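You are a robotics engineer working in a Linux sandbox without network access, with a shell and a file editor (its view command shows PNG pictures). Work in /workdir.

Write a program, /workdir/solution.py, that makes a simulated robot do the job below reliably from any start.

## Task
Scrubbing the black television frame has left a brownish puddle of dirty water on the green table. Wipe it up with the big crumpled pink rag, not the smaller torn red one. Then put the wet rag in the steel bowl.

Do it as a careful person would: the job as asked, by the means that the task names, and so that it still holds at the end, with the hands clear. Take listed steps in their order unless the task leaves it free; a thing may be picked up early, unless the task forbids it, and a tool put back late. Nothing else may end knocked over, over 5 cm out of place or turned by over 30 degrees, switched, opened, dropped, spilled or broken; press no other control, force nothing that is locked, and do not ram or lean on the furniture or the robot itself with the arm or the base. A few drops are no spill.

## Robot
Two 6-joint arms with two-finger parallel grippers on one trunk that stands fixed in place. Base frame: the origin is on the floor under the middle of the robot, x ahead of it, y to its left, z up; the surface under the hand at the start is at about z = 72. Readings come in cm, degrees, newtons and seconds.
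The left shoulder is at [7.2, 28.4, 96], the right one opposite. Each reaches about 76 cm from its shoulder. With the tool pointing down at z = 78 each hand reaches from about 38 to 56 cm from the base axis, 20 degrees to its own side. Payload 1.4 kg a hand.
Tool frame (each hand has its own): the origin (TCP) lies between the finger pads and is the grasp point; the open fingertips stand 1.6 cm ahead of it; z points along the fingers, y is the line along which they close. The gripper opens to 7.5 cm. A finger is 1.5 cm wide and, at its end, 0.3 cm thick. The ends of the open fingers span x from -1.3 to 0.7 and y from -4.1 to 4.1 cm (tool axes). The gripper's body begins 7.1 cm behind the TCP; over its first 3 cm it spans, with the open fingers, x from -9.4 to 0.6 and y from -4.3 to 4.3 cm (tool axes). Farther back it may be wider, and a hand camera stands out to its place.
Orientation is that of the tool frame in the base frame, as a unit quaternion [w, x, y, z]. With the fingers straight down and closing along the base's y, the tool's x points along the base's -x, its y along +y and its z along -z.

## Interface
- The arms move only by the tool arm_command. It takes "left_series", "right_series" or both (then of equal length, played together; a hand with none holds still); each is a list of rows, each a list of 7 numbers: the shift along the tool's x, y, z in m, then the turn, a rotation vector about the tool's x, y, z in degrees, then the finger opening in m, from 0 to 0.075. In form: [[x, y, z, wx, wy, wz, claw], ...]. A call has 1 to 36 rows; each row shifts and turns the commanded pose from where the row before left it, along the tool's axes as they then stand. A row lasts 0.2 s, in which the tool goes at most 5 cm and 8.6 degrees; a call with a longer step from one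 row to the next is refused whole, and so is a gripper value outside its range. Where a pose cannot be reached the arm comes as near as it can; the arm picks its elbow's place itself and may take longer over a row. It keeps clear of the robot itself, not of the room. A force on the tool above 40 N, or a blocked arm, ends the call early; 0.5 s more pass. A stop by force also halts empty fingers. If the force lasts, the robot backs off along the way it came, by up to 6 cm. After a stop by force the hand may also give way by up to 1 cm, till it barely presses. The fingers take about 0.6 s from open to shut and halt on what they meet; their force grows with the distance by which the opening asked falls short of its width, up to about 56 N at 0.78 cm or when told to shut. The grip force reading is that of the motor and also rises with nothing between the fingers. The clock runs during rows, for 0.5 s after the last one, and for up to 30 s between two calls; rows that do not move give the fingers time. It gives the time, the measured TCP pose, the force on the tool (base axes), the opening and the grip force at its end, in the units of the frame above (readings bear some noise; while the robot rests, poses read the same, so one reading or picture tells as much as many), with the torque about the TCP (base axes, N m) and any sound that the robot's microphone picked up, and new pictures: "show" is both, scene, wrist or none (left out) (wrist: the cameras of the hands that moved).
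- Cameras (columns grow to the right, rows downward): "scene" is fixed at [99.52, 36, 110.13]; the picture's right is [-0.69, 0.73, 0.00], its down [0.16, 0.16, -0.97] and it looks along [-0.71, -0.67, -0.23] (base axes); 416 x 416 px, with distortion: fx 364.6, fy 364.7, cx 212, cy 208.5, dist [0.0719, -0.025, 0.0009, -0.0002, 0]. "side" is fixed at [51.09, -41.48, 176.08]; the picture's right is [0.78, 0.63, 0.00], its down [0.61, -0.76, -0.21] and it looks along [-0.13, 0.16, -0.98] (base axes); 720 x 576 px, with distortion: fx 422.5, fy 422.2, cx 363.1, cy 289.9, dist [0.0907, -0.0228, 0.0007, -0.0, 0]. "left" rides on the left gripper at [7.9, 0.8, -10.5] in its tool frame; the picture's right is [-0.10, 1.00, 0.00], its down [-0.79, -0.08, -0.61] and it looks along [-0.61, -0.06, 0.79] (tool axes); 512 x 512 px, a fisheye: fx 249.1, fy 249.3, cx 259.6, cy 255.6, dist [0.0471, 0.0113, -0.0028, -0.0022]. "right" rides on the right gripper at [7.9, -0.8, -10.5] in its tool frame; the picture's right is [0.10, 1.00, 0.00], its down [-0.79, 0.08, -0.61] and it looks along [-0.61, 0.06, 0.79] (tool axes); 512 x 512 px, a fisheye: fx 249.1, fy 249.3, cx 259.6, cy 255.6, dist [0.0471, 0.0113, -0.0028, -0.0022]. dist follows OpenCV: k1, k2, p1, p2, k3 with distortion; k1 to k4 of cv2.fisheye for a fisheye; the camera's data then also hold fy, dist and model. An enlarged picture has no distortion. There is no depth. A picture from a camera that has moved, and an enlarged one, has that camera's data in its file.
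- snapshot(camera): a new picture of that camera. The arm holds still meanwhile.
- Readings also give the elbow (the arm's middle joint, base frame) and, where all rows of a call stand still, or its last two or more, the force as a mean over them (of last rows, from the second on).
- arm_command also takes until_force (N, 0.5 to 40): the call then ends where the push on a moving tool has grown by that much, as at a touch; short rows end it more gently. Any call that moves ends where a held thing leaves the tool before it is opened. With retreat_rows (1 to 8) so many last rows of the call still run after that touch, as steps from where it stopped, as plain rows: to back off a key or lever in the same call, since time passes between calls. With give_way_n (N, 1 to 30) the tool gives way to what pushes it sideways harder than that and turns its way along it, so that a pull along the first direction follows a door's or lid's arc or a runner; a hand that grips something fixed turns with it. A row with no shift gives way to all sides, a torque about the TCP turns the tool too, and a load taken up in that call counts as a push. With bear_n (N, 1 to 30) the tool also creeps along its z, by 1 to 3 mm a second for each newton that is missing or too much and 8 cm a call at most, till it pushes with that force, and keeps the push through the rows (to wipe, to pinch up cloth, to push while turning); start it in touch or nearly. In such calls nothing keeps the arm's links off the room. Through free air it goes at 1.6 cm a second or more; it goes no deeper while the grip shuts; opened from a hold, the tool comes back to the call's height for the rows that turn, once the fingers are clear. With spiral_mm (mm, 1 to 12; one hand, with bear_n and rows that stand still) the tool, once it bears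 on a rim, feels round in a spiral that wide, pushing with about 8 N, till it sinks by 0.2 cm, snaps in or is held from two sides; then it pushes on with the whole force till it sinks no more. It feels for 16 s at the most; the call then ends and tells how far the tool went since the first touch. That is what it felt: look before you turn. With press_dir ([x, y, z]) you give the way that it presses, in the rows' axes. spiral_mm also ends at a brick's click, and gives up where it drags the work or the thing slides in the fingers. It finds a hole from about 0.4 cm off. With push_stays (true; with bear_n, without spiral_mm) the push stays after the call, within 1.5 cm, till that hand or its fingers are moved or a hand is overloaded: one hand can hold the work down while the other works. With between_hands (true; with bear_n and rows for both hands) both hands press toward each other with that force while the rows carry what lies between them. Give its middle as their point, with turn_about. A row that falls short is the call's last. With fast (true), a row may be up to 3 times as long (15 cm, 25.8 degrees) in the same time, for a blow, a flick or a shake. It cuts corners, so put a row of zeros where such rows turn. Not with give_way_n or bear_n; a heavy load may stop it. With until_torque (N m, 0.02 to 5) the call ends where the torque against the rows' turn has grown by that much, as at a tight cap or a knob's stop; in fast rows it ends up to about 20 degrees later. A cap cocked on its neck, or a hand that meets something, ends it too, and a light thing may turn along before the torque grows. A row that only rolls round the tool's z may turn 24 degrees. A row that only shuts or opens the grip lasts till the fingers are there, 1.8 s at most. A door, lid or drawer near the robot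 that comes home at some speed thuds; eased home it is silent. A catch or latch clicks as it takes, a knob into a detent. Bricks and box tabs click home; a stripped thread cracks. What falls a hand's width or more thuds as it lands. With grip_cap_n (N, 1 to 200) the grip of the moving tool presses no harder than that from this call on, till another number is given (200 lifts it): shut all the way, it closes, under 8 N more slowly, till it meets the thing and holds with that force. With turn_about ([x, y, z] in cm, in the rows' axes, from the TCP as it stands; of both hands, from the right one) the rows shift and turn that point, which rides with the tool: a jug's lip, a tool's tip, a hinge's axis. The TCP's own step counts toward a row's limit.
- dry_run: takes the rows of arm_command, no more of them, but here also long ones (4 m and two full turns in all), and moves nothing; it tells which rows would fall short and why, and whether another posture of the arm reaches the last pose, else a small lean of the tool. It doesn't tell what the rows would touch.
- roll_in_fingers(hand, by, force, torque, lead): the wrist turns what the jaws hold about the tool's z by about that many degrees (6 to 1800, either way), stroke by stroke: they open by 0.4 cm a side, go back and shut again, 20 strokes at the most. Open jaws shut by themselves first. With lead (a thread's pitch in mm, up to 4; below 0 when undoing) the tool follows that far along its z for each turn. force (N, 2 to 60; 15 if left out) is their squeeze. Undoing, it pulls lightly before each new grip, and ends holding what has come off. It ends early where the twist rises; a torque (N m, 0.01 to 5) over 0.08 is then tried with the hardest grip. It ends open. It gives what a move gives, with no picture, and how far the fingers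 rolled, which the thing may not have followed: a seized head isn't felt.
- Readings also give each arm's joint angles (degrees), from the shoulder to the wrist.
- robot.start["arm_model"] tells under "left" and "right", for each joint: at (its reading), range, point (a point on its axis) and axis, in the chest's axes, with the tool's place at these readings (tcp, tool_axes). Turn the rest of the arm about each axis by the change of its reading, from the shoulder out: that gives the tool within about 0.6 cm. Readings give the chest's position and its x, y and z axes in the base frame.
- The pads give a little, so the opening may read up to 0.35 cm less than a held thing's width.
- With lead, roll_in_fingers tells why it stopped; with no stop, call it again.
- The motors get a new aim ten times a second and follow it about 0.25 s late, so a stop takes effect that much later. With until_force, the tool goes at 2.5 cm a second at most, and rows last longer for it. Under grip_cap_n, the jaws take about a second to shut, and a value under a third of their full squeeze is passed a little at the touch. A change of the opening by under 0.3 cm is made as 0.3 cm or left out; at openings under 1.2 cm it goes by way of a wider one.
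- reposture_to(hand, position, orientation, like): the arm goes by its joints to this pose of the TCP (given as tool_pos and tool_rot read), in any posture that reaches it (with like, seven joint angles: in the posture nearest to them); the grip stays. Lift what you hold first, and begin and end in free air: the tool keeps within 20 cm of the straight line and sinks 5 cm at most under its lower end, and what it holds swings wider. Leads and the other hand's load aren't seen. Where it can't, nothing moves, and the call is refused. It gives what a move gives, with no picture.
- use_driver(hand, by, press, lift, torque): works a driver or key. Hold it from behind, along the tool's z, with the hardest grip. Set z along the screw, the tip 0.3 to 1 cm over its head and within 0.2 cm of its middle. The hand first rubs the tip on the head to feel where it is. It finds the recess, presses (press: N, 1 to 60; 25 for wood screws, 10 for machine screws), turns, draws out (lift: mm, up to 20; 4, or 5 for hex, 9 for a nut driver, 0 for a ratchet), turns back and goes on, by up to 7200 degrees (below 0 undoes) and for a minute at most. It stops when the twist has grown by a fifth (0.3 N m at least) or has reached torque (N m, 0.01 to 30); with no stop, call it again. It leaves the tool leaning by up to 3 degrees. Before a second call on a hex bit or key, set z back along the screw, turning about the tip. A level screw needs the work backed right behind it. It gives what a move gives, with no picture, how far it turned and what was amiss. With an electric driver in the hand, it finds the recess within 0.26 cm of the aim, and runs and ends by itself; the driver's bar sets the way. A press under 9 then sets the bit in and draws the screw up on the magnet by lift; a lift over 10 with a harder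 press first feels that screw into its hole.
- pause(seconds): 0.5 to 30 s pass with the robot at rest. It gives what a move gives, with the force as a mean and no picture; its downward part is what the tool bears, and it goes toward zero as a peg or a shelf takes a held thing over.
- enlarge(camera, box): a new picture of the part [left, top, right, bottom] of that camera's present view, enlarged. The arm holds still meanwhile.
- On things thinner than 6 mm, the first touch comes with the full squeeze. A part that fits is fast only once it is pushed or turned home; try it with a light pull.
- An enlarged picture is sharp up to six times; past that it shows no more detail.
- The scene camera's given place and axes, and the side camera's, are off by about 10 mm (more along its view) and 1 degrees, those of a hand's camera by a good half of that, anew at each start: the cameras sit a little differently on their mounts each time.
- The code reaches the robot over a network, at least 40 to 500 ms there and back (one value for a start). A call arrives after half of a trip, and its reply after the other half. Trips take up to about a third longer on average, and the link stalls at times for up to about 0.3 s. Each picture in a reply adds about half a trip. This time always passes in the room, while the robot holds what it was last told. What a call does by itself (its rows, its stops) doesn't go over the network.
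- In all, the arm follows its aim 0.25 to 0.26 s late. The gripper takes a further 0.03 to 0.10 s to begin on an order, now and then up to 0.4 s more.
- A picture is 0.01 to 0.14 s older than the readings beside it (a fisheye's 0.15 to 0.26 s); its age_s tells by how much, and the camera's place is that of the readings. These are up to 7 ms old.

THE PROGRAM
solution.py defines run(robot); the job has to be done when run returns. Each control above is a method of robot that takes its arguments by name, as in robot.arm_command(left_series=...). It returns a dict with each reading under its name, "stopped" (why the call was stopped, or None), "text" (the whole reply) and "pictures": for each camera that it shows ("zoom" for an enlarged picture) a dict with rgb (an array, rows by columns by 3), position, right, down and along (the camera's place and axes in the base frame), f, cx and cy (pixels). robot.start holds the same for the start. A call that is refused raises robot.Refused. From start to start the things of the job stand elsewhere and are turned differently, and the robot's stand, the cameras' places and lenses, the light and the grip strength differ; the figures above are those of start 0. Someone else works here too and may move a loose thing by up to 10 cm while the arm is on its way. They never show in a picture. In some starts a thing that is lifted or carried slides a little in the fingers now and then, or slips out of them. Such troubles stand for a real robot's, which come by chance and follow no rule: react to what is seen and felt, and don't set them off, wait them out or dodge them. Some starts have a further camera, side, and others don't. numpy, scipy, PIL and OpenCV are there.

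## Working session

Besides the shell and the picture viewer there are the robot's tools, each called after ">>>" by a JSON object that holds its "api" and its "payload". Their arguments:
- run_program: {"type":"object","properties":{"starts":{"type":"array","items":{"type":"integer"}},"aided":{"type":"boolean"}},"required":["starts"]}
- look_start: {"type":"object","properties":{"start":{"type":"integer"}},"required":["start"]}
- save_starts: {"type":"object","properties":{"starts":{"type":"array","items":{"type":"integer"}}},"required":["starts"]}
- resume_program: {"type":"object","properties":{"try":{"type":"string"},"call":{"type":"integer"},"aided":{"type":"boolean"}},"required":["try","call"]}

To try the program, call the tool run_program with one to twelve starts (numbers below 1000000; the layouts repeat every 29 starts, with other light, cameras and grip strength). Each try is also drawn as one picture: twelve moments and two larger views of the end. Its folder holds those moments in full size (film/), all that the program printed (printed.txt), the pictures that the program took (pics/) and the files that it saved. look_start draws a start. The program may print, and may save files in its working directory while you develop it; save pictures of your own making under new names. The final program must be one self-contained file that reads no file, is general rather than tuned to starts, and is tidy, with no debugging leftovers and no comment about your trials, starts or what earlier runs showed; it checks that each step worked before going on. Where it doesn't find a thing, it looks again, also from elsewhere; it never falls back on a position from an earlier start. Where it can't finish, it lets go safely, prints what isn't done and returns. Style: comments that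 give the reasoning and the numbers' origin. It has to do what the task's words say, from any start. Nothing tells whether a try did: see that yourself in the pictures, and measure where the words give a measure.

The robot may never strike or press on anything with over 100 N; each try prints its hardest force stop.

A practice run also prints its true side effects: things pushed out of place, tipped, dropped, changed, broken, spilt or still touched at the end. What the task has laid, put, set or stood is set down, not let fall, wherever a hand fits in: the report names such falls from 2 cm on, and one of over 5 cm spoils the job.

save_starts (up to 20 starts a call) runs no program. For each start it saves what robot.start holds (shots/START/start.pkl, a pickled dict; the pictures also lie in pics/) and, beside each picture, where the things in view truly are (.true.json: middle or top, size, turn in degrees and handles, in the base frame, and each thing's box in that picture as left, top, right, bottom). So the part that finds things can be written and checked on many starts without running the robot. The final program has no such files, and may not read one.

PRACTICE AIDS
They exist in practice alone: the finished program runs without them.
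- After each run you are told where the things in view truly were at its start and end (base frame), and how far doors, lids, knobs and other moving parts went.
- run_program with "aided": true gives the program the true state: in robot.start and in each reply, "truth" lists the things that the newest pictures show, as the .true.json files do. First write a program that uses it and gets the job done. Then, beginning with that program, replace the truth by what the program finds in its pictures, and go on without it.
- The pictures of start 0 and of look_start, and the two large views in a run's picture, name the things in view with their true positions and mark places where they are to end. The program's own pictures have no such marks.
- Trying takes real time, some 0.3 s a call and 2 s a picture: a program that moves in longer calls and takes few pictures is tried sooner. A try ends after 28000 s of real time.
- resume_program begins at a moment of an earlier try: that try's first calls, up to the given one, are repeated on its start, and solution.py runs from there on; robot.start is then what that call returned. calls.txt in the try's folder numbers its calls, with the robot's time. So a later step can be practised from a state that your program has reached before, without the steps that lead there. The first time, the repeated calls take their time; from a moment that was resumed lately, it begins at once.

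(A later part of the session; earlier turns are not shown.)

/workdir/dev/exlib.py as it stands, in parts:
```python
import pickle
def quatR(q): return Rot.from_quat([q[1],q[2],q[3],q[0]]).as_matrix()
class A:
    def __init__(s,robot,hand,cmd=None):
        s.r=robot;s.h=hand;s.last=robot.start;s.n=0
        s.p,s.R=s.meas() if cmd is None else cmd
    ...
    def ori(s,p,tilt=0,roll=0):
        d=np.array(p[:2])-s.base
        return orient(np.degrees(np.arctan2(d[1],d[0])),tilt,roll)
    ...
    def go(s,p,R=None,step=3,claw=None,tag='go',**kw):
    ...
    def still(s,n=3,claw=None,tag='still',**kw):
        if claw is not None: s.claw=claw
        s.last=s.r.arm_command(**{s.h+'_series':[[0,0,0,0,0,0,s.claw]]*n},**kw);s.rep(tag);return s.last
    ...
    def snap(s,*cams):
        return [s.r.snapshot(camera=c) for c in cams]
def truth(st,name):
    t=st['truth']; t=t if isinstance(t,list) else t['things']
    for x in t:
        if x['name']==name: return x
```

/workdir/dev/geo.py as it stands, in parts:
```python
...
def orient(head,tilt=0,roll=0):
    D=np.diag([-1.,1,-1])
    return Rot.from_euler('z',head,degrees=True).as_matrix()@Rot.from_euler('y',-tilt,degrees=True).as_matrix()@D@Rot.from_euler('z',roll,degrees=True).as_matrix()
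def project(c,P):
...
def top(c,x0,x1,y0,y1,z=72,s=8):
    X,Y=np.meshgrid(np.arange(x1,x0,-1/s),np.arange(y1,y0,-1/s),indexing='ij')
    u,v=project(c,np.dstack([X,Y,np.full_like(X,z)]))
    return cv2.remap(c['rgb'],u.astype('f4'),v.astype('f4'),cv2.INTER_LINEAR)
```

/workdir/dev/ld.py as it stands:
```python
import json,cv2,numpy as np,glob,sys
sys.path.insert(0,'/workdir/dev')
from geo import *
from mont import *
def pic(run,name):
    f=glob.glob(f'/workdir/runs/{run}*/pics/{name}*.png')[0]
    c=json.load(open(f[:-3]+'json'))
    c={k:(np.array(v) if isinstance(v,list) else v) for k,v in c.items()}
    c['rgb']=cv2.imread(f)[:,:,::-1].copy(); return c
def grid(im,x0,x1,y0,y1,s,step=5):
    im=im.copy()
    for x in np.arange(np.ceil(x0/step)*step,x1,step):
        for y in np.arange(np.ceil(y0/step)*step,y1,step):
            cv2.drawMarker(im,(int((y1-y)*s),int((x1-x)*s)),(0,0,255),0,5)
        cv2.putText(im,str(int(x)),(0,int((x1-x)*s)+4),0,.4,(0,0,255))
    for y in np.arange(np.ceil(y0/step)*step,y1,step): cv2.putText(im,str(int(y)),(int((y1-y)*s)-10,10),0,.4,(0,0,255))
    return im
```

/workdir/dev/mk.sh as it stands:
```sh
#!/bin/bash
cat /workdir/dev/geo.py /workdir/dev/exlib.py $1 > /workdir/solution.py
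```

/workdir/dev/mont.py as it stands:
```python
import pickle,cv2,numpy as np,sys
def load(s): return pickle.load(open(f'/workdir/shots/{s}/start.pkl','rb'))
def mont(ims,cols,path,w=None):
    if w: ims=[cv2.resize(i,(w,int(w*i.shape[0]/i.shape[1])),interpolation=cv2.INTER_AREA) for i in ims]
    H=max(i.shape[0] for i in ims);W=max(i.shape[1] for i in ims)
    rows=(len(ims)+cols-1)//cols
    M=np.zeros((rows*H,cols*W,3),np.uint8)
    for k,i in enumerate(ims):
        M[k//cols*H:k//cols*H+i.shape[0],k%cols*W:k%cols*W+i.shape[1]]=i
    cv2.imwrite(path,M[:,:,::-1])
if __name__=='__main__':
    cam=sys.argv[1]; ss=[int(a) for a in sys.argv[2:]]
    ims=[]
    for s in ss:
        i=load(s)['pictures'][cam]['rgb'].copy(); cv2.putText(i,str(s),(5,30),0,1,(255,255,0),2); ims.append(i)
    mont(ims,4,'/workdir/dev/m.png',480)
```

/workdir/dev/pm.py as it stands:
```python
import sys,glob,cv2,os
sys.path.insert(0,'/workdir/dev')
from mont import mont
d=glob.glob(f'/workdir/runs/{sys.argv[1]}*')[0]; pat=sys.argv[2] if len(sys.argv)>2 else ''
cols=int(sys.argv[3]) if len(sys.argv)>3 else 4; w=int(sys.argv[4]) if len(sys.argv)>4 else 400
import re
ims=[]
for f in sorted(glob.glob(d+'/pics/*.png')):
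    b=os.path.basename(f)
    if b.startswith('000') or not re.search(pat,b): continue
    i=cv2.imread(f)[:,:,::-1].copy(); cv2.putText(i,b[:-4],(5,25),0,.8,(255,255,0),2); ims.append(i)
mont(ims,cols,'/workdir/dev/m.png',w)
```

```bash
cd /workdir; python3 - <<'E'
import sys; sys.path.insert(0,'dev')
from ld import *
import os
fs=sorted(glob.glob('runs/007_start55/pics/*right.png'))[1:]
ims=[cv2.imread(f)[:,:,::-1] for f in fs]+[cv2.imread(f)[:,:,::-1] for f in sorted(glob.glob('runs/007_start55/film/*'))[2:8]]
print([os.path.basename(f) for f in fs+sorted(glob.glob('runs/007_start55/film/*'))[2:8]])
mont(ims,6,'dev/m.png',300)
E
```

```text
['002_right.png', '003_right.png', '005_right.png', '006_right.png', '008_right.png', '009_right.png', '02_5s.png', '03_5s.png', '04_5s.png', '05_5s.png', '06_8s.png', '07_8s.png']
```

View /workdir/dev/m.png

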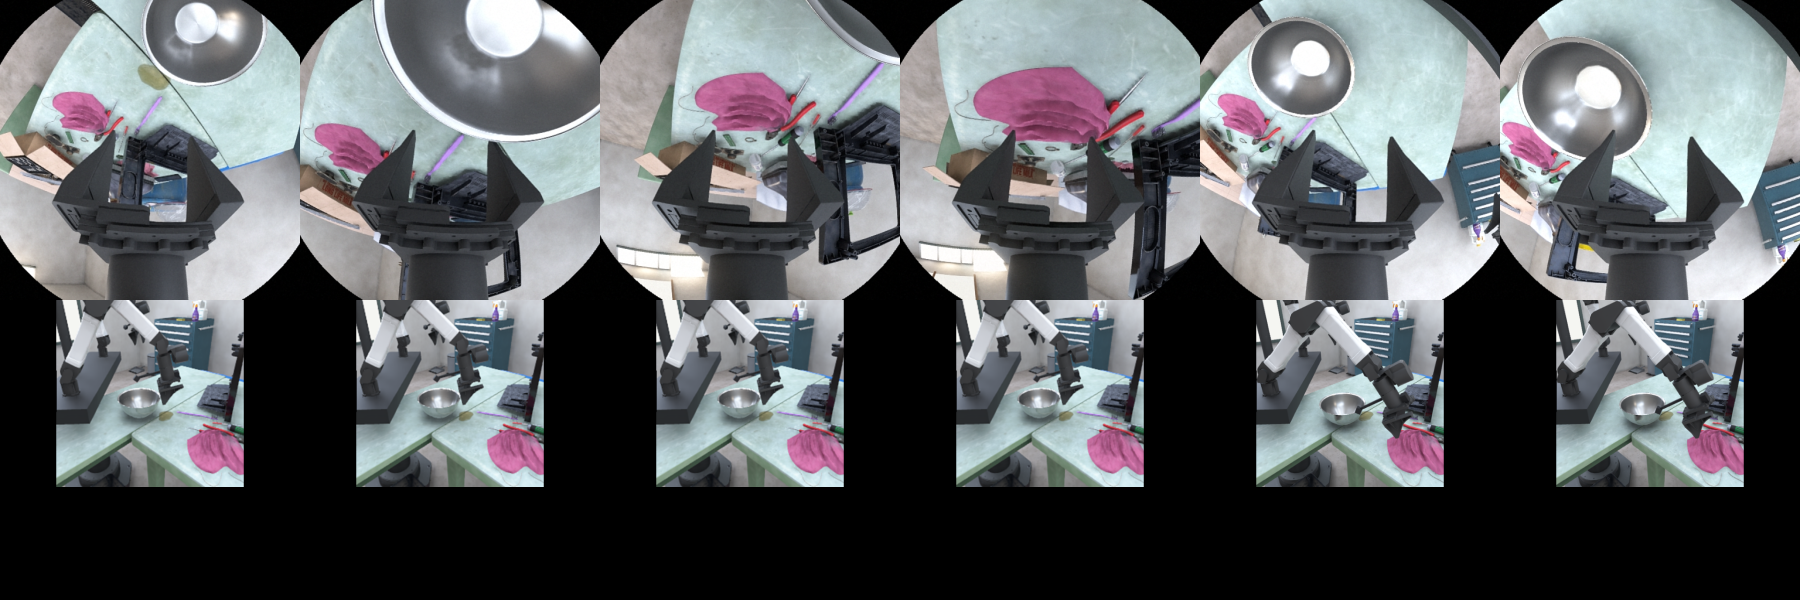

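```bash
cd /workdir; python3 - <<'E'
s=open('dev/exlib.py').read()
s=s.replace("import pickle\n","import pickle\nLOG=[]\ndef print(*a): LOG.append(' '.join(map(str,a))); open('log.txt','w').write('\\n'.join(LOG))\n")
open('dev/exlib.py','w').write(s)
E
cat > dev/e6.py <<'E'
VAR={(42,2):0,(32,-8):1,(43,-4):2,(41,-6):3,(40,-4):4,(38,-4):5,(32,-11):6,(31,-8):7,(33,-10):8,(35,-10):9,(39,-4):10,(30,-12):11}
def run(robot):
    st=robot.start
    rag=np.array(truth(st,'pink rag')['centre']); bowl=np.array(truth(st,'wash bowl')['centre'])
    v=VAR[min(VAR,key=lambda k:np.hypot(k[0]-bowl[0],k[1]-bowl[1]))]
    print('VARIANT',v)
    centre=v in(5,6,7,8,11)
    a=A(robot,'right'); b=A(robot,'left')
    c=rag[:2]+[-15,21.6]
    b.go(np.array([32,24,97]),orient(-40,25),step=4)
    u=(rag[:2]-a.base);u/=np.linalg.norm(u)
    g=rag[:2]-(1 if centre else 5)*u+[0,-1]
    p=np.r_[g-5*u,88];a.go(p,a.ori(p,30),step=4)
    p=np.r_[g,78];a.go(p,a.ori(p,33),step=3,show='wrist')
    a.go(np.r_[g,72],step=1,show='wrist')
    a.still(2,claw=0,show='wrist')
    hi=88 if centre else 95
    p=np.r_[g-2*u,82];a.go(p,step=2)
    R=a.ori(c,12)
    a.go([[*(g-6*u),hi]],a.ori(g,25),step=2.5,show='wrist')
    def P(x,y,z): return [c[0]+x,c[1]+y,z]
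    def circ(r,n,z,x0=-1): return [P(x0+r*np.cos(t),r*np.sin(t),z) for t in np.arange(0,n*2*np.pi+.1,np.pi/6)]
    def inspect():
        a.go([[*a.p[:2],hi],P(-2,-12,hi)],step=3.5,show='wrist')
        s=robot.start['pictures']['side'];U,V=project(s,np.r_[c,72]);h=min(110,U,V,719-U,575-V)
        robot.enlarge(camera='side',box=[int(U-h),int(V-h),int(U+h),int(V+h)])
    a.go(P(-2,-12,hi),R,step=3)
    for rep in range(2):
        if v in(0,5,8,11):
            a.go([P(-1,0,hi),P(-1,0,76)],step=3,show='wrist')
            if v==11:
                a.go(P(-1,0,73.5),step=1);a.still(30);a.go(P(-1,8,73.5),step=.6,show='wrist')
            else: a.go(circ(4 if v==8 else 2.5,2,71.5 if v==8 else 73),step=.8 if v!=8 else 1.1,show='wrist')
        elif v==9:
            a.go([P(-16,0,hi),P(-6,0,76)],step=3,show='wrist')
            a.go([P(-5,0,73),P(3,-1,73),P(-5,2,73),P(2,2,73),P(-5,-2,73),P(3,-3,73),P(-5,0,73)],step=1,show='wrist')
        else:
            a.go([P(-2,-14,hi),P(0,-5,76)],step=3,show='wrist')
            z=75 if v in(2,7) else 73
            if v==4:
                a.go([P(0,-4,74),P(0,7,74)],step=1);a.still(30);a.go(P(0,13,74),step=1,show='wrist')
            elif v==10:
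                a.go([P(1 if k%2 else -4,-4+1.8*k,z) for k in range(9)],step=1,show='wrist')
            else:
                a.go([P(0,-4,z)]+[P(x,8,z) if k%2==0 else P(x,-6,z) for k,x in enumerate([0,-1,1,-2]*(2 if v==3 else 1))],step=2.2 if v==3 else 1.1,show='wrist')
        inspect()
    def bw():
        t=truth(a.last,'wash bowl');print('BOWL',t and t['centre']);return np.array(t['centre'][:2]) if t else bowl[:2]
    B=bowl[:2];top=97 if centre else 103
    a.go([[*a.p[:2],top-3]],a.ori(c,25),step=3)
    a.go([[*B,top]],a.ori(B,28 if top>100 else 20),step=3,show='wrist');B=bw();a.snap('left')
    for z in (90,84,78):
        for k in range(3):
            a.go([[*B,z]],a.ori(B,{90:15,84:10,78:8}[z]),step=2,show='wrist');B2=bw()
            if np.linalg.norm(B2-B)<1.5: break
            B=B2;a.go([[*a.p[:2],93]],a.ori(B,15),step=3,show='wrist');B=bw();a.go([[*B,93]],step=3)
    a.still(1,claw=.05)
    a.go([[*a.p[:2],94]],a.ori(B,15),step=2.5,show='both')
    a.snap('left')
E
dev/mk.sh dev/e6.py
```

```text
(no output)
```

>>> {"api": "run_program", "payload": {"starts": [1,5,8,10,19,3,9,25,0,28,4,12], "aided": true}}

```text
start 1: the program ran to its end; ended at 75 s after 27 calls; force stops 0; side effects: none; picture: runs/008_start1/film.png
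truly, at the start (base frame, cm): pink rag middle [65.1, -45.8, 73.0], its own corners [[65.9, -37.0, 72.6], [55.7, -49.4, 72.1], [73.3, -58.6, 72.1], [75.1, -45.2, 72.1]], 77% lying open; wash bowl middle [42.1, 2.1, 76.5], turned -42.0 degrees
truly, at the end (base frame, cm): pink rag middle [42.0, 2.2, 74.5], its own corners [[40.3, 0.3, 72.4], [39.6, -2.1, 73.8], [46.5, -0.4, 73.3], [39.9, 6.2, 72.9]], 23% lying open; wash bowl middle [42.1, 2.1, 76.5], turned -42.0 degrees; purple toothbrush middle [63.9, -24.7, 72.8], turned -23.0 degrees; television front frame middle [78.9, -8.3, 88.4], turned -116.0 degrees
truly, parts that move: pliers handle turns from 0 (shut) to 32 (open) degrees: 0.1 at the start, 0.1 to 0.1 on the way, 0.1 at the end; front box flap turns from -90 (shut) to 112 (open) degrees: 112.2 at the start, 112.2 to 112.2 on the way, 112.2 at the end; television channel up key slides from 0 (shut) to 2 (open) mm: -0 at the start, -0 to -0 on the way, -0 at the end; television channel down key slides from 0 (shut) to 2 (open) mm: -0 at the start, -0 to -0 on the way, -0 at the end; television volume up key slides from 0 (shut) to 2 (open) mm: -0 at the start, -0 to -0 on the way, -0 at the end; television volume down key slides from 0 (shut) to 2 (open) mm: -0 at the start, -0 to -0 on the way, -0 at the end; television menu key slides from 0 (shut) to 2 (open) mm: -0 at the start, -0 to -0 on the way, -0 at the end

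start 5: the program ran to its end; ended at 73 s after 27 calls; force stops 0; side effects: pink rag was laid on the spill, not wiped over it; picture: runs/008_start5/film.png
truly, at the start (base frame, cm): pink rag middle [65.1, -45.8, 73.0], its own corners [[65.9, -37.0, 72.6], [55.7, -49.4, 72.1], [73.3, -58.6, 72.1], [75.1, -45.2, 72.1]], 77% lying open; wash bowl middle [32.0, -8.3, 76.5], turned 117.0 degrees
truly, at the end (base frame, cm): pink rag middle [65.5, -45.5, 73.0], its own corners [[66.6, -36.9, 72.5], [56.0, -48.8, 72.1], [73.3, -58.6, 72.1], [75.9, -45.3, 72.3]], 78% lying open; wash bowl middle [32.0, -8.3, 76.5], turned 117.0 degrees; purple toothbrush middle [63.8, -24.9, 72.8], turned -21.0 degrees
truly, parts that move: pliers handle turns from 0 (shut) to 32 (open) degrees: 0.1 at the start, 0.1 to 0.1 on the way, 0.1 at the end; front box flap turns from -90 (shut) to 112 (open) degrees: 112.2 at the start, 112.2 to 112.2 on the way, 112.2 at the end; television channel up key slides from 0 (shut) to 2 (open) mm: -0 at the start, -0 to -0 on the way, -0 at the end

start 8: the program ran to its end; ended at 63 s after 27 calls; force stops 0; side effects: none; picture: runs/008_start8/film.png
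truly, at the start (base frame, cm): pink rag middle [65.1, -45.8, 73.0], its own corners [[65.9, -37.0, 72.6], [55.7, -49.4, 72.1], [73.3, -58.6, 72.1], [75.2, -45.2, 72.1]], 77% lying open; wash bowl middle [43.4, -4.5, 76.5], turned -131.0 degrees; white offcut of wire middle [60.0, -58.4, 72.1]; steel scriber middle [64.6, -36.8, 72.3], turned -24.0 degrees
truly, at the end (base frame, cm): pink rag middle [43.9, -4.1, 74.3], its own corners [[44.2, -6.3, 72.5], [40.2, -7.6, 73.1], [45.0, -9.6, 74.1], [45.8, -0.5, 73.2]], 22% lying open; wash bowl middle [43.4, -4.5, 76.5], turned -131.0 degrees; purple toothbrush middle [64.1, -24.2, 72.8], turned -28.0 degrees; television front frame middle [79.0, -8.3, 88.4], turned -116.0 degrees; steel scriber middle [64.6, -36.8, 72.3], turned -24.0 degrees; small red screwdriver middle [78.3, -33.2, 72.6], turned -13.0 degrees; television channel up key middle [83.0, -14.8, 74.4], slid to -0.0 (shut 0.0, open 0.2)
truly, parts that move: pliers handle turns from 0 (shut) to 32 (open) degrees: 0.1 at the start, 0.1 to 0.1 on the way, 0.1 at the end; front box flap turns from -90 (shut) to 112 (open) degrees: 112.2 at the start, 112.2 to 112.2 on the way, 112.2 at the end; television channel up key slides from 0 (shut) to 2 (open) mm: -0 at the start, -0 to -0 on the way, -0 at the end; television channel down key slides from 0 (shut) to 2 (open) mm: -0 at the start, -0 to -0 on the way, -0 at the end; television volume up key slides from 0 (shut) to 2 (open) mm: -0 at the start, -0 to -0 on the way, -0 at the end; television volume down key slides from 0 (shut) to 2 (open) mm: -0 at the start, -0 to -0 on the way, -0 at the end; television menu key slides from 0 (shut) to 2 (open) mm: -0 at the start, -0 to -0 on the way, -0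 at the end; television power key slides from 0 (shut) to 2 (open) mm: -0 at the start, -0 to -0 on the way, -0 at the end

start 10: the program ran to its end; ended at 63 s after 27 calls; force stops 0; side effects: pink rag was laid on the spill, not wiped over it; picture: runs/008_start10/film.png
truly, at the start (base frame, cm): pink rag middle [65.1, -45.8, 73.0], its own corners [[65.9, -37.0, 72.6], [55.7, -49.4, 72.1], [73.3, -58.6, 72.1], [75.2, -45.2, 72.1]], 77% lying open; wash bowl middle [41.2, -5.5, 76.5], turned 64.0 degrees
truly, at the end (base frame, cm): pink rag middle [66.8, -43.8, 73.0], its own corners [[68.8, -36.1, 72.1], [56.9, -45.4, 72.1], [72.6, -57.9, 72.1], [77.2, -45.2, 73.0]], 77% lying open; wash bowl middle [41.2, -5.5, 76.5], turned 64.0 degrees; purple toothbrush middle [63.8, -24.9, 72.8], turned -21.0 degrees; television front frame middle [79.0, -8.3, 88.4], turned -116.0 degrees
truly, parts that move: pliers handle turns from 0 (shut) to 32 (open) degrees: 0.1 at the start, 0.1 to 0.1 on the way, 0.1 at the end; front box flap turns from -90 (shut) to 112 (open) degrees: 112.2 at the start, 112.2 to 112.2 on the way, 112.2 at the end; television channel up key slides from 0 (shut) to 2 (open) mm: -0 at the start, -0 to -0 on the way, -0 at the end; television channel down key slides from 0 (shut) to 2 (open) mm: -0 at the start, -0 to -0 on the way, -0 at the end; television volume up key slides from 0 (shut) to 2 (open) mm: -0 at the start, -0 to -0 on the way, -0 at the end; television volume down key slides from 0 (shut) to 2 (open) mm: -0 at the start, -0 to -0 on the way, -0 at the end

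start 19: the program ran to its end; ended at 68 s after 29 calls; force stops 0; side effects: none; picture: runs/008_start19/film.png
truly, at the start (base frame, cm): pink rag middle [65.1, -45.8, 73.0], its own corners [[65.9, -37.0, 72.6], [55.7, -49.4, 72.1], [73.3, -58.6, 72.1], [75.1, -45.2, 72.1]], 77% lying open; wash bowl middle [40.4, -3.7, 76.5], turned -143.0 degrees; purple toothbrush middle [63.8, -24.9, 72.8], turned -21.0 degrees; steel scriber middle [64.6, -36.8, 72.3], turned -24.0 degrees
truly, at the end (base frame, cm): pink rag middle [41.0, -4.2, 74.5], its own corners [[38.0, -5.5, 72.6], [39.6, -9.6, 76.2], [43.2, -8.2, 74.2], [41.8, -0.2, 73.9]], 18% lying open; wash bowl middle [39.9, -3.3, 76.5], turned -142.0 degrees; purple toothbrush middle [63.9, -24.4, 72.8], turned -26.0 degrees
truly, parts that move: pliers handle turns from 0 (shut) to 32 (open) degrees: 0.1 at the start, 0.1 to 0.1 on the way, 0.1 at the end; front box flap turns from -90 (shut) to 112 (open) degrees: 112.2 at the start, 112.2 to 112.2 on the way, 112.2 at the end; television channel up key slides from 0 (shut) to 2 (open) mm: -0 at the start, -0 to -0 on the way, -0 at the end; television power key slides from 0 (shut) to 2 (open) mm: -0 at the start, -0 to -0 on the way, -0 at the end; television channel down key slides from 0 (shut) to 2 (open) mm: -0 at the start, -0 to -0 on the way, -0 at the end

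start 3: the program ran to its end; ended at 68 s after 27 calls; force stops 0; side effects: none; picture: runs/008_start3/film.png
truly, at the start (base frame, cm): pink rag middle [61.5, -49.3, 73.0], its own corners [[62.4, -40.6, 72.6], [52.2, -52.9, 72.1], [69.7, -62.2, 72.1], [71.6, -48.7, 72.1]], 77% lying open; wash bowl middle [37.8, -3.5, 76.5], turned -22.0 degrees
truly, at the end (base frame, cm): pink rag middle [37.5, -4.6, 74.4], its own corners [[33.7, -5.2, 72.7], [39.6, -8.9, 74.0], [44.1, -4.5, 75.0], [37.7, -2.2, 72.4]], 21% lying open; wash bowl middle [37.8, -3.5, 76.5], turned -22.0 degrees; purple toothbrush middle [60.2, -28.4, 72.8], turned -21.0 degrees
truly, parts that move: pliers handle turns from 0 (shut) to 32 (open) degrees: 0.1 at the start, 0.1 to 0.1 on the way, 0.1 at the end; front box flap turns from -90 (shut) to 112 (open) degrees: 112.2 at the start, 112.2 to 112.2 on the way, 112.2 at the end; television channel up key slides from 0 (shut) to 2 (open) mm: -0 at the start, -0 to -0 on the way, -0 at the end; television channel down key slides from 0 (shut) to 2 (open) mm: -0 at the start, -0 to -0 on the way, -0 at the end

start 9: the program ran to its end; ended at 62 s after 27 calls; force stops 0; side effects: none; picture: runs/008_start9/film.png
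truly, at the start (base frame, cm): pink rag middle [61.5, -49.3, 73.0], its own corners [[62.4, -40.6, 72.6], [52.2, -52.9, 72.1], [69.7, -62.2, 72.1], [71.6, -48.7, 72.1]], 77% lying open; wash bowl middle [31.5, -11.3, 76.5], turned 55.0 degrees; purple toothbrush middle [60.2, -28.4, 72.8], turned -21.0 degrees; steel scriber middle [61.0, -40.3, 72.3], turned -24.0 degrees
truly, at the end (base frame, cm): pink rag middle [31.0, -11.6, 74.6], its own corners [[26.0, -11.0, 73.8], [31.6, -14.8, 73.0], [35.1, -14.6, 73.5], [35.1, -9.3, 72.7]], 19% lying open; wash bowl middle [31.5, -11.3, 76.5], turned 55.0 degrees; purple toothbrush middle [60.7, -27.4, 72.8], turned -31.0 degrees
truly, parts that move: pliers handle turns from 0 (shut) to 32 (open) degrees: 0.1 at the start, 0.1 to 0.1 on the way, 0.1 at the end; front box flap turns from -90 (shut) to 112 (open) degrees: 112.2 at the start, 112.2 to 112.2 on the way, 112.2 at the end; television channel up key slides from 0 (shut) to 2 (open) mm: -0 at the start, -0 to -0 on the way, -0 at the end; television channel down key slides from 0 (shut) to 2 (open) mm: -0 at the start, -0 to -0 on the way, -0 at the end

start 25: the program ran to its end; ended at 66 s after 27 calls; force stops 0; side effects: none; picture: runs/008_start25/film.png
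truly, at the start (base frame, cm): pink rag middle [61.5, -49.3, 73.0], its own corners [[62.4, -40.6, 72.6], [52.2, -52.9, 72.1], [69.7, -62.2, 72.1], [71.6, -48.7, 72.1]], 77% lying open; wash bowl middle [30.7, -8.5, 76.5], turned -11.0 degrees; purple toothbrush middle [60.2, -28.4, 72.8], turned -21.0 degrees; steel scriber middle [61.0, -40.3, 72.3], turned -24.0 degrees; white offcut of wire middle [56.4, -61.9, 72.1]
truly, at the end (base frame, cm): pink rag middle [30.6, -9.8, 74.7], its own corners [[28.0, -10.2, 72.5], [30.3, -13.4, 74.0], [36.5, -12.4, 75.2], [33.2, -6.0, 72.4]], 19% lying open; wash bowl middle [30.7, -8.5, 76.5], turned -11.0 degrees; purple toothbrush middle [60.6, -27.7, 72.8], turned -29.0 degrees
truly, parts that move: pliers handle turns from 0 (shut) to 32 (open) degrees: 0.1 at the start, 0.1 to 0.1 on the way, 0.1 at the end; front box flap turns from -90 (shut) to 112 (open) degrees: 112.2 at the start, 112.2 to 112.2 on the way, 112.2 at the end; television channel up key slides from 0 (shut) to 2 (open) mm: -0 at the start, -0 to -0 on the way, -0 at the end; television channel down key slides from 0 (shut) to 2 (open) mm: -0 at the start, -0 to -0 on the way, -0 at the end

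start 0: the program ran to its end; ended at 68 s after 27 calls; force stops 0; side effects: none; picture: runs/008_start0/film.png
truly, at the start (base frame, cm): pink rag middle [58.0, -59.9, 73.0], its own corners [[58.8, -51.2, 72.6], [48.7, -63.5, 72.1], [66.2, -72.8, 72.1], [68.1, -59.3, 72.1]], 77% lying open; wash bowl middle [33.0, -9.8, 76.5], turned -32.0 degrees; purple toothbrush middle [56.7, -39.0, 72.8], turned -21.0 degrees; steel scriber middle [57.5, -50.9, 72.3], turned -24.0 degrees
truly, at the end (base frame, cm): pink rag middle [32.6, -11.4, 75.2], its own corners [[28.8, -15.2, 75.1], [36.7, -10.3, 72.4], [39.3, -9.8, 75.5], [33.7, -10.2, 72.6]], 19% lying open; wash bowl middle [33.0, -9.8, 76.5], turned -32.0 degrees; purple toothbrush middle [57.0, -38.3, 72.8], turned -28.0 degrees
truly, parts that move: pliers handle turns from 0 (shut) to 32 (open) degrees: 0.1 at the start, 0.1 to 0.1 on the way, 0.1 at the end; front box flap turns from -90 (shut) to 112 (open) degrees: 112.2 at the start, 112.2 to 112.2 on the way, 112.2 at the end; television channel up key slides from 0 (shut) to 2 (open) mm: -0 at the start, -0 to -0 on the way, -0 at the end; television channel down key slides from 0 (shut) to 2 (open) mm: -0 at the start, -0 to -0 on the way, -0 at the end; television volume up key slides from 0 (shut) to 2 (open) mm: -0 at the start, -0 to -0 on the way, -0 at the end; television volume down key slides from 0 (shut) to 2 (open) mm: -0 at the start, -0 to -0 on the way, -0 at the end; television menu key slides from 0 (shut) to 2 (open) mm: -0 at the start, -0 to -0 on the way, -0 at the end; television power key slides from 0 (shut) to 2 (open) mm: -0 at the start, -0 to -0 on the way, -0 at the end

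start 28: the program ran to its end; ended at 70 s after 27 calls; force stops 0; side effects: pink rag was laid on the spill, not wiped over it; picture: runs/008_start28/film.png
truly, at the start (base frame, cm): pink rag middle [65.1, -45.8, 73.0], its own corners [[65.9, -37.0, 72.6], [55.7, -49.4, 72.1], [73.3, -58.6, 72.1], [75.1, -45.2, 72.1]], 77% lying open; wash bowl middle [34.8, -10.5, 76.5], turned -103.0 degrees; steel scriber middle [64.6, -36.8, 72.3], turned -24.0 degrees; purple toothbrush middle [63.8, -24.9, 72.8], turned -21.0 degrees; white offcut of wire middle [60.0, -58.4, 72.1]
truly, at the end (base frame, cm): pink rag middle [66.7, -43.8, 73.0], its own corners [[68.8, -36.1, 72.1], [56.8, -45.4, 72.1], [72.5, -57.9, 72.1], [77.1, -45.2, 72.9]], 78% lying open; wash bowl middle [34.8, -10.5, 76.5], turned -103.0 degrees; purple toothbrush middle [63.8, -24.9, 72.8], turned -21.0 degrees
truly, parts that move: pliers handle turns from 0 (shut) to 32 (open) degrees: 0.1 at the start, 0.1 to 0.1 on the way, 0.1 at the end; front box flap turns from -90 (shut) to 112 (open) degrees: 112.2 at the start, 112.2 to 112.2 on the way, 112.2 at the end; television channel up key slides from 0 (shut) to 2 (open) mm: -0 at the start, -0 to -0 on the way, -0 at the end

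start 4: the program ran to its end; ended at 59 s after 27 calls; force stops 1, the hardest at 40 N; side effects: none; picture: runs/008_start4/film.png
truly, at the start (base frame, cm): pink rag middle [68.6, -42.2, 73.0], its own corners [[69.4, -33.5, 72.6], [59.3, -45.9, 72.1], [76.8, -55.1, 72.1], [78.7, -41.7, 72.1]], 77% lying open; wash bowl middle [38.6, -3.7, 76.5], turned -70.0 degrees; purple toothbrush middle [67.3, -21.4, 72.8], turned -21.0 degrees
truly, at the end (base frame, cm): pink rag middle [46.9, 14.1, 73.2], its own corners [[44.1, 14.3, 72.4], [41.0, 14.7, 73.3], [55.8, 5.3, 74.1], [53.3, 6.5, 72.1]], 34% lying open; wash bowl middle [37.8, -3.3, 76.5], turned -61.0 degrees
truly, parts that move: pliers handle turns from 0 (shut) to 32 (open) degrees: 0.1 at the start, 0.1 to 0.1 on the way, 0.1 at the end; front box flap turns from -90 (shut) to 112 (open) degrees: 112.2 at the start, 112.2 to 112.2 on the way, 112.2 at the end; television channel up key slides from 0 (shut) to 2 (open) mm: -0 at the start, -0 to -0 on the way, -0 at the end

start 12: the program ran to its end; ended at 81 s after 45 calls; force stops 2, the hardest at 40 N; side effects: wash bowl was pushed out of place; picture: runs/008_start12/film.png
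truly, at the start (base frame, cm): pink rag middle [58.0, -59.9, 73.0], its own corners [[58.8, -51.2, 72.6], [48.7, -63.5, 72.1], [66.2, -72.8, 72.1], [68.1, -59.3, 72.1]], 77% lying open; wash bowl middle [30.0, -12.0, 76.5], turned -78.0 degrees; purple toothbrush middle [56.7, -39.0, 72.8], turned -21.0 degrees; steel scriber middle [57.5, -50.9, 72.3], turned -24.0 degrees; small red screwdriver middle [71.3, -47.4, 72.6], turned -13.0 degrees; pliers handle middle [63.7, -54.8, 72.6], turned to 0.1 degrees (shut 0.0, open 32.0)
truly, at the end (base frame, cm): pink rag middle [39.7, -8.6, 76.6], its own corners [[38.3, -4.1, 74.4], [38.7, -11.5, 72.6], [46.9, -11.7, 74.6], [43.1, -11.2, 78.6]], 23% lying open; wash bowl middle [35.2, -9.2, 76.5], turned -100.0 degrees; purple toothbrush middle [56.8, -38.8, 72.8], turned -23.0 degrees; television front frame middle [71.9, -22.5, 88.4], turned -116.0 degrees; television volume up key middle [77.6, -25.5, 74.4], slid to -0.0 (shut 0.0, open 0.2); television channel down key middle [76.8, -27.2, 74.4], slid to -0.0 (shut 0.0, open 0.2); television volume down key middle [78.4, -23.8, 74.4], slid to -0.0 (shut 0.0, open 0.2); television channel up key middle [75.9, -28.9, 74.4], slid to -0.0 (shut 0.0, open 0.2); television menu key middle [79.3, -22.1, 74.4], slid to -0.0 (shut 0.0, open 0.2); television power key middle [80.1, -20.4, 74.4], slid to -0.0 (shut 0.0, open 0.2)
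truly, parts that move: pliers handle turns from 0 (shut) to 32 (open) degrees: 0.1 at the start, 0.1 to 0.1 on the way, 0.1 at the end; front box flap turns from -90 (shut) to 112 (open) degrees: 112.2 at the start, 112.2 to 112.2 on the way, 112.2 at the end; television channel up key slides from 0 (shut) to 2 (open) mm: -0 at the start, -0 to -0 on the way, -0 at the end; television channel down key slides from 0 (shut) to 2 (open) mm: -0 at the start, -0 to -0 on the way, -0 at the end; television menu key slides from 0 (shut) to 2 (open) mm: -0 at the start, -0 to -0 on the way, -0 at the end; television power key slides from 0 (shut) to 2 (open) mm: -0 at the start, -0 to -0 on the way, -0 at the end; television volume up key slides from 0 (shut) to 2 (open) mm: -0 at the start, -0 to -0 on the way, -0 at the end; television volume down key slides from 0 (shut) to 2 (open) mm: -0 at the start, -0 to -0 on the way, -0 at the end
```

```bash
cd /workdir; for d in runs/008*; do echo $d $(stat -c %y $d/solution.py | cut -c12-19) $(stat -c %y $d | cut -c12-19) $(head -1 $d/log.txt); grep -v "^    " $d/log.txt | sed -n '5,7p' | sed 's/cmd=.*meas/meas/' | cut -c1-120; done; ls runs/008_start1/pics | grep png | tr '\n' ' '
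```

```text
runs/008_start0 03:27:10 04:01:01 VARIANT 8
go         t=7.9 meas=[ 57.93 -61.07  74.14] dR=[-1.5 -1.9  0.1] F=[0.4, 0.3, 2.7] w=7.52 g=0.1 stop=
still      t=10.4 meas=[ 58.05 -61.13  73.95] dR=[-1.9 -2.  -0. ] F=[-2.7, 1.9, 3.6] w=0.2 g=55.9 stop=
go         t=12.3 meas=[ 55.37 -59.42  81.23] dR=[-0.2  0.6  0.1] F=[9.5, -5.4, -0.8] w=0.2 g=55.8 stop=
runs/008_start1 03:26:53 03:59:00 VARIANT 0
go         t=8.7 meas=[ 61.4  -45.72  74.19] dR=[-0.5 -2.6  0.3] F=[-6.6, 2.5, 5.1] w=7.51 g=0.1 stop=
still      t=14.8 meas=[ 61.76 -45.83  74.21] dR=[-0.7 -3.4  0.2] F=[-1.2, 0.1, 3.9] w=0.61 g=9.3 stop=
go         t=16.9 meas=[ 58.34 -44.86  81.25] dR=[0.2 0.2 0. ] F=[10.0, -2.0, -3.3] w=0.58 g=8.7 stop=
runs/008_start10 03:27:25 03:30:59 VARIANT 3
go         t=7.8 meas=[ 61.43 -45.68  74.19] dR=[-1.  -2.5  0.2] F=[-0.6, 0.5, 4.0] w=7.5 g=0.0 stop=
still      t=10.5 meas=[ 61.57 -45.96  74.08] dR=[-1.3 -3.1 -0. ] F=[-2.7, 0.9, 5.8] w=0.0 g=43.6 stop=
go         t=12.3 meas=[ 58.36 -44.99  81.38] dR=[-0.   0.4  0.1] F=[8.5, -2.3, -2.0] w=0.0 g=43.7 stop=
runs/008_start12 03:26:53 04:11:00 VARIANT 11
go         t=7.5 meas=[ 58.29 -60.94  74.47] dR=[-1.8 -2.6  0.4] F=[-3.3, 1.6, 5.8] w=7.49 g=0.0 stop=
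still      t=13.4 meas=[ 58.55 -61.17  74.54] dR=[-2.  -3.3  0.1] F=[-2.2, 0.7, 5.7] w=0.36 g=12.6 stop=
go         t=15.2 meas=[ 55.48 -59.29  81.06] dR=[0.1 0.4 0.1] F=[10.2, -6.8, -2.8] w=0.32 g=10.0 stop=
runs/008_start19 03:27:08 04:02:01 VARIANT 4
go         t=7.7 meas=[ 61.36 -45.74  73.95] dR=[-0.9 -2.5 -0.1] F=[0.0, -0.3, 3.9] w=7.51 g=0.0 stop=
still      t=13.6 meas=[ 61.49 -45.82  73.95] dR=[-0.9 -2.9 -0.2] F=[-4.8, 1.2, 3.3] w=0.61 g=7.0 stop=
go         t=15.4 meas=[ 58.39 -44.93  81.18] dR=[ 0.1  0.7 -0.2] F=[3.3, -0.5, -2.5] w=0.59 g=6.8 stop=
runs/008_start25 03:27:09 03:57:48 VARIANT 7
go         t=8.2 meas=[ 61.78 -50.53  74.58] dR=[-1.  -2.9 -0.1] F=[-11.8, 3.5, 7.5] w=7.5 g=0.0 stop=
still      t=14.2 meas=[ 62.23 -50.63  74.65] dR=[-1.6 -3.8 -0.1] F=[-4.4, -0.9, 5.3] w=0.49 g=7.1 stop=
go         t=16.3 meas=[ 58.64 -49.39  81.19] dR=[ 0.1  0.5 -0.2] F=[6.6, -2.3, -1.2] w=0.47 g=6.1 stop=
runs/008_start28 03:27:27 03:30:53 VARIANT 9
go         t=8.1 meas=[ 61.06 -45.9   73.75] dR=[-0.9 -2.   0.1] F=[-3.3, 0.8, 4.5] w=7.5 g=0.1 stop=
still      t=10.9 meas=[ 61.1  -46.06  73.63] dR=[-1.3 -2.1 -0.1] F=[-3.3, 1.3, 3.3] w=0.0 g=44.1 stop=
go         t=13.0 meas=[ 58.23 -45.14  81.2 ] dR=[-0.4  0.7 -0.3] F=[8.6, -2.7, -2.0] w=0.0 g=43.8 stop=
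runs/008_start3 03:27:27 04:03:30 VARIANT 5
go         t=8.4 meas=[ 61.11 -50.22  73.49] dR=[-0.3 -1.2  0.3] F=[-3.7, 1.5, 3.2] w=7.49 g=0.1 stop=
still      t=14.4 meas=[ 61.19 -50.26  73.35] dR=[-0.7 -1.6  0. ] F=[-4.5, 1.0, 2.7] w=0.43 g=6.6 stop=
go         t=16.9 meas=[ 58.51 -49.3   80.83] dR=[ 0.2  0.8 -0.1] F=[3.0, -0.1, -2.0] w=0.17 g=52.7 stop=
runs/008_start4 03:26:53 03:56:46 VARIANT 10
go         t=8.0 meas=[ 64.74 -42.42  74.27] dR=[-0.6 -2.8  0. ] F=[-4.4, 1.5, 5.7] w=7.51 g=0.0 stop=
still      t=11.1 meas=[ 65.22 -42.5   74.36] dR=[-0.6 -3.6  0.1] F=[-0.1, -0.4, 3.5] w=0.22 g=51.1 stop=
go         t=13.0 meas=[ 61.7  -41.79  80.95] dR=[ 0.2  0.5 -0.1] F=[6.5, -1.6, -2.6] w=0.22 g=51.0 stop=
runs/008_start5 03:27:09 03:31:11 VARIANT 1
go         t=8.5 meas=[ 60.52 -45.65  72.74] dR=[-0.2 -0.4 -0. ] F=[0.7, -0.9, 0.4] w=7.51 g=0.1 stop=
still      t=14.6 meas=[ 60.65 -45.66  72.62] dR=[-0.3 -0.5 -0.1] F=[-0.3, 0.0, 1.6] w=0.0 g=0.1 stop=
go         t=16.8 meas=[ 58.47 -45.16  81.41] dR=[-0.1  0.  -0.2] F=[4.6, -0.4, -1.8] w=0.0 g=0.1 stop=
runs/008_start8 03:27:27 03:59:01 VARIANT 2
go         t=7.4 meas=[ 61.32 -46.16  74.37] dR=[-1.1 -2.8 -0.2] F=[-6.7, 1.2, 5.8] w=7.5 g=0.1 stop=
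still      t=13.2 meas=[ 61.66 -46.29  74.43] dR=[-1.3 -3.3 -0.3] F=[-2.0, -0.8, 5.0] w=0.6 g=6.8 stop=
go         t=15.0 meas=[ 58.31 -45.17  81.16] dR=[-0.1  0.6 -0.2] F=[5.8, -2.3, -1.3] w=0.6 g=5.3 stop=
runs/008_start9 03:26:53 03:59:06 VARIANT 6
go         t=7.7 meas=[ 61.92 -50.46  74.88] dR=[-1.5 -3.3  0.3] F=[-5.9, 2.3, 6.0] w=7.49 g=0.1 stop=
still      t=13.5 meas=[ 62.42 -50.62  74.94] dR=[-1.8 -4.2  0.1] F=[-3.4, 1.4, 5.4] w=0.54 g=11.5 stop=
go         t=15.3 meas=[ 58.69 -49.32  81.16] dR=[-0.1  0.5 -0. ] F=[11.3, -4.3, -1.9] w=0.54 g=10.6 stop=
000_left.png 000_right.png 000_scene.png 000_side.png 003_right.png 005_right.png 006_right.png 009_right.png 012_right.png 015_right.png 016_right.png 018_zoom.png 019_right.png 022_right.png 023_right.png 025_zoom.png 027_right.png 029_left.png 030_right.png 031_right.png 032_right.png 035_right.png 035_scene.png 036_left.png 
```

```bash
cd /workdir; python3 - <<'E'
import sys; sys.path.insert(0,'dev')
from ld import *
import os
ims=[]
for v,s in [(0,1),(2,8),(4,19),(10,4),(5,3),(6,9),(7,25),(8,0),(11,12)]:
    run=f'008_start{s}/'
    rag=np.array([t for t in json.load(open(f'shots/{s}/pics/000_side.true.json'))['things'] if t['name']=='pink rag'][0]['centre'])
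    c=rag[:2]+[-15,21.6]; b=(c[0]-14,c[0]+10,c[1]-14,c[1]+18)
    fs=sorted(os.path.basename(f)[:-4] for f in glob.glob(f'runs/{run}pics/*.png'))
    zs=[i for i,f in enumerate(fs) if 'zoom' in f]
    for k,z in enumerate(zs):
        f=glob.glob(f'runs/{run}pics/{fs[z-1]}.png')[0]
        cam=json.load(open(f[:-3]+'json'));cam={a:(np.array(x) if isinstance(x,list) else x) for a,x in cam.items()};cam['rgb']=cv2.imread(f)[:,:,::-1].copy()
        im=top(cam,*b,72,9.5); cv2.putText(im,f'V{v} s{s} r{k}',(5,20),0,.6,(255,0,0),2); ims.append(im)
mont(ims,6,'dev/m.png')
E
sed -i 's#runs/{run}\*/pics#runs/{run}/pics#' dev/ld.py; sed -i "s#runs/{sys.argv\[1\]}\*'#runs/{sys.argv[1]}'#" dev/pm.py
```

```text
(no output)
```

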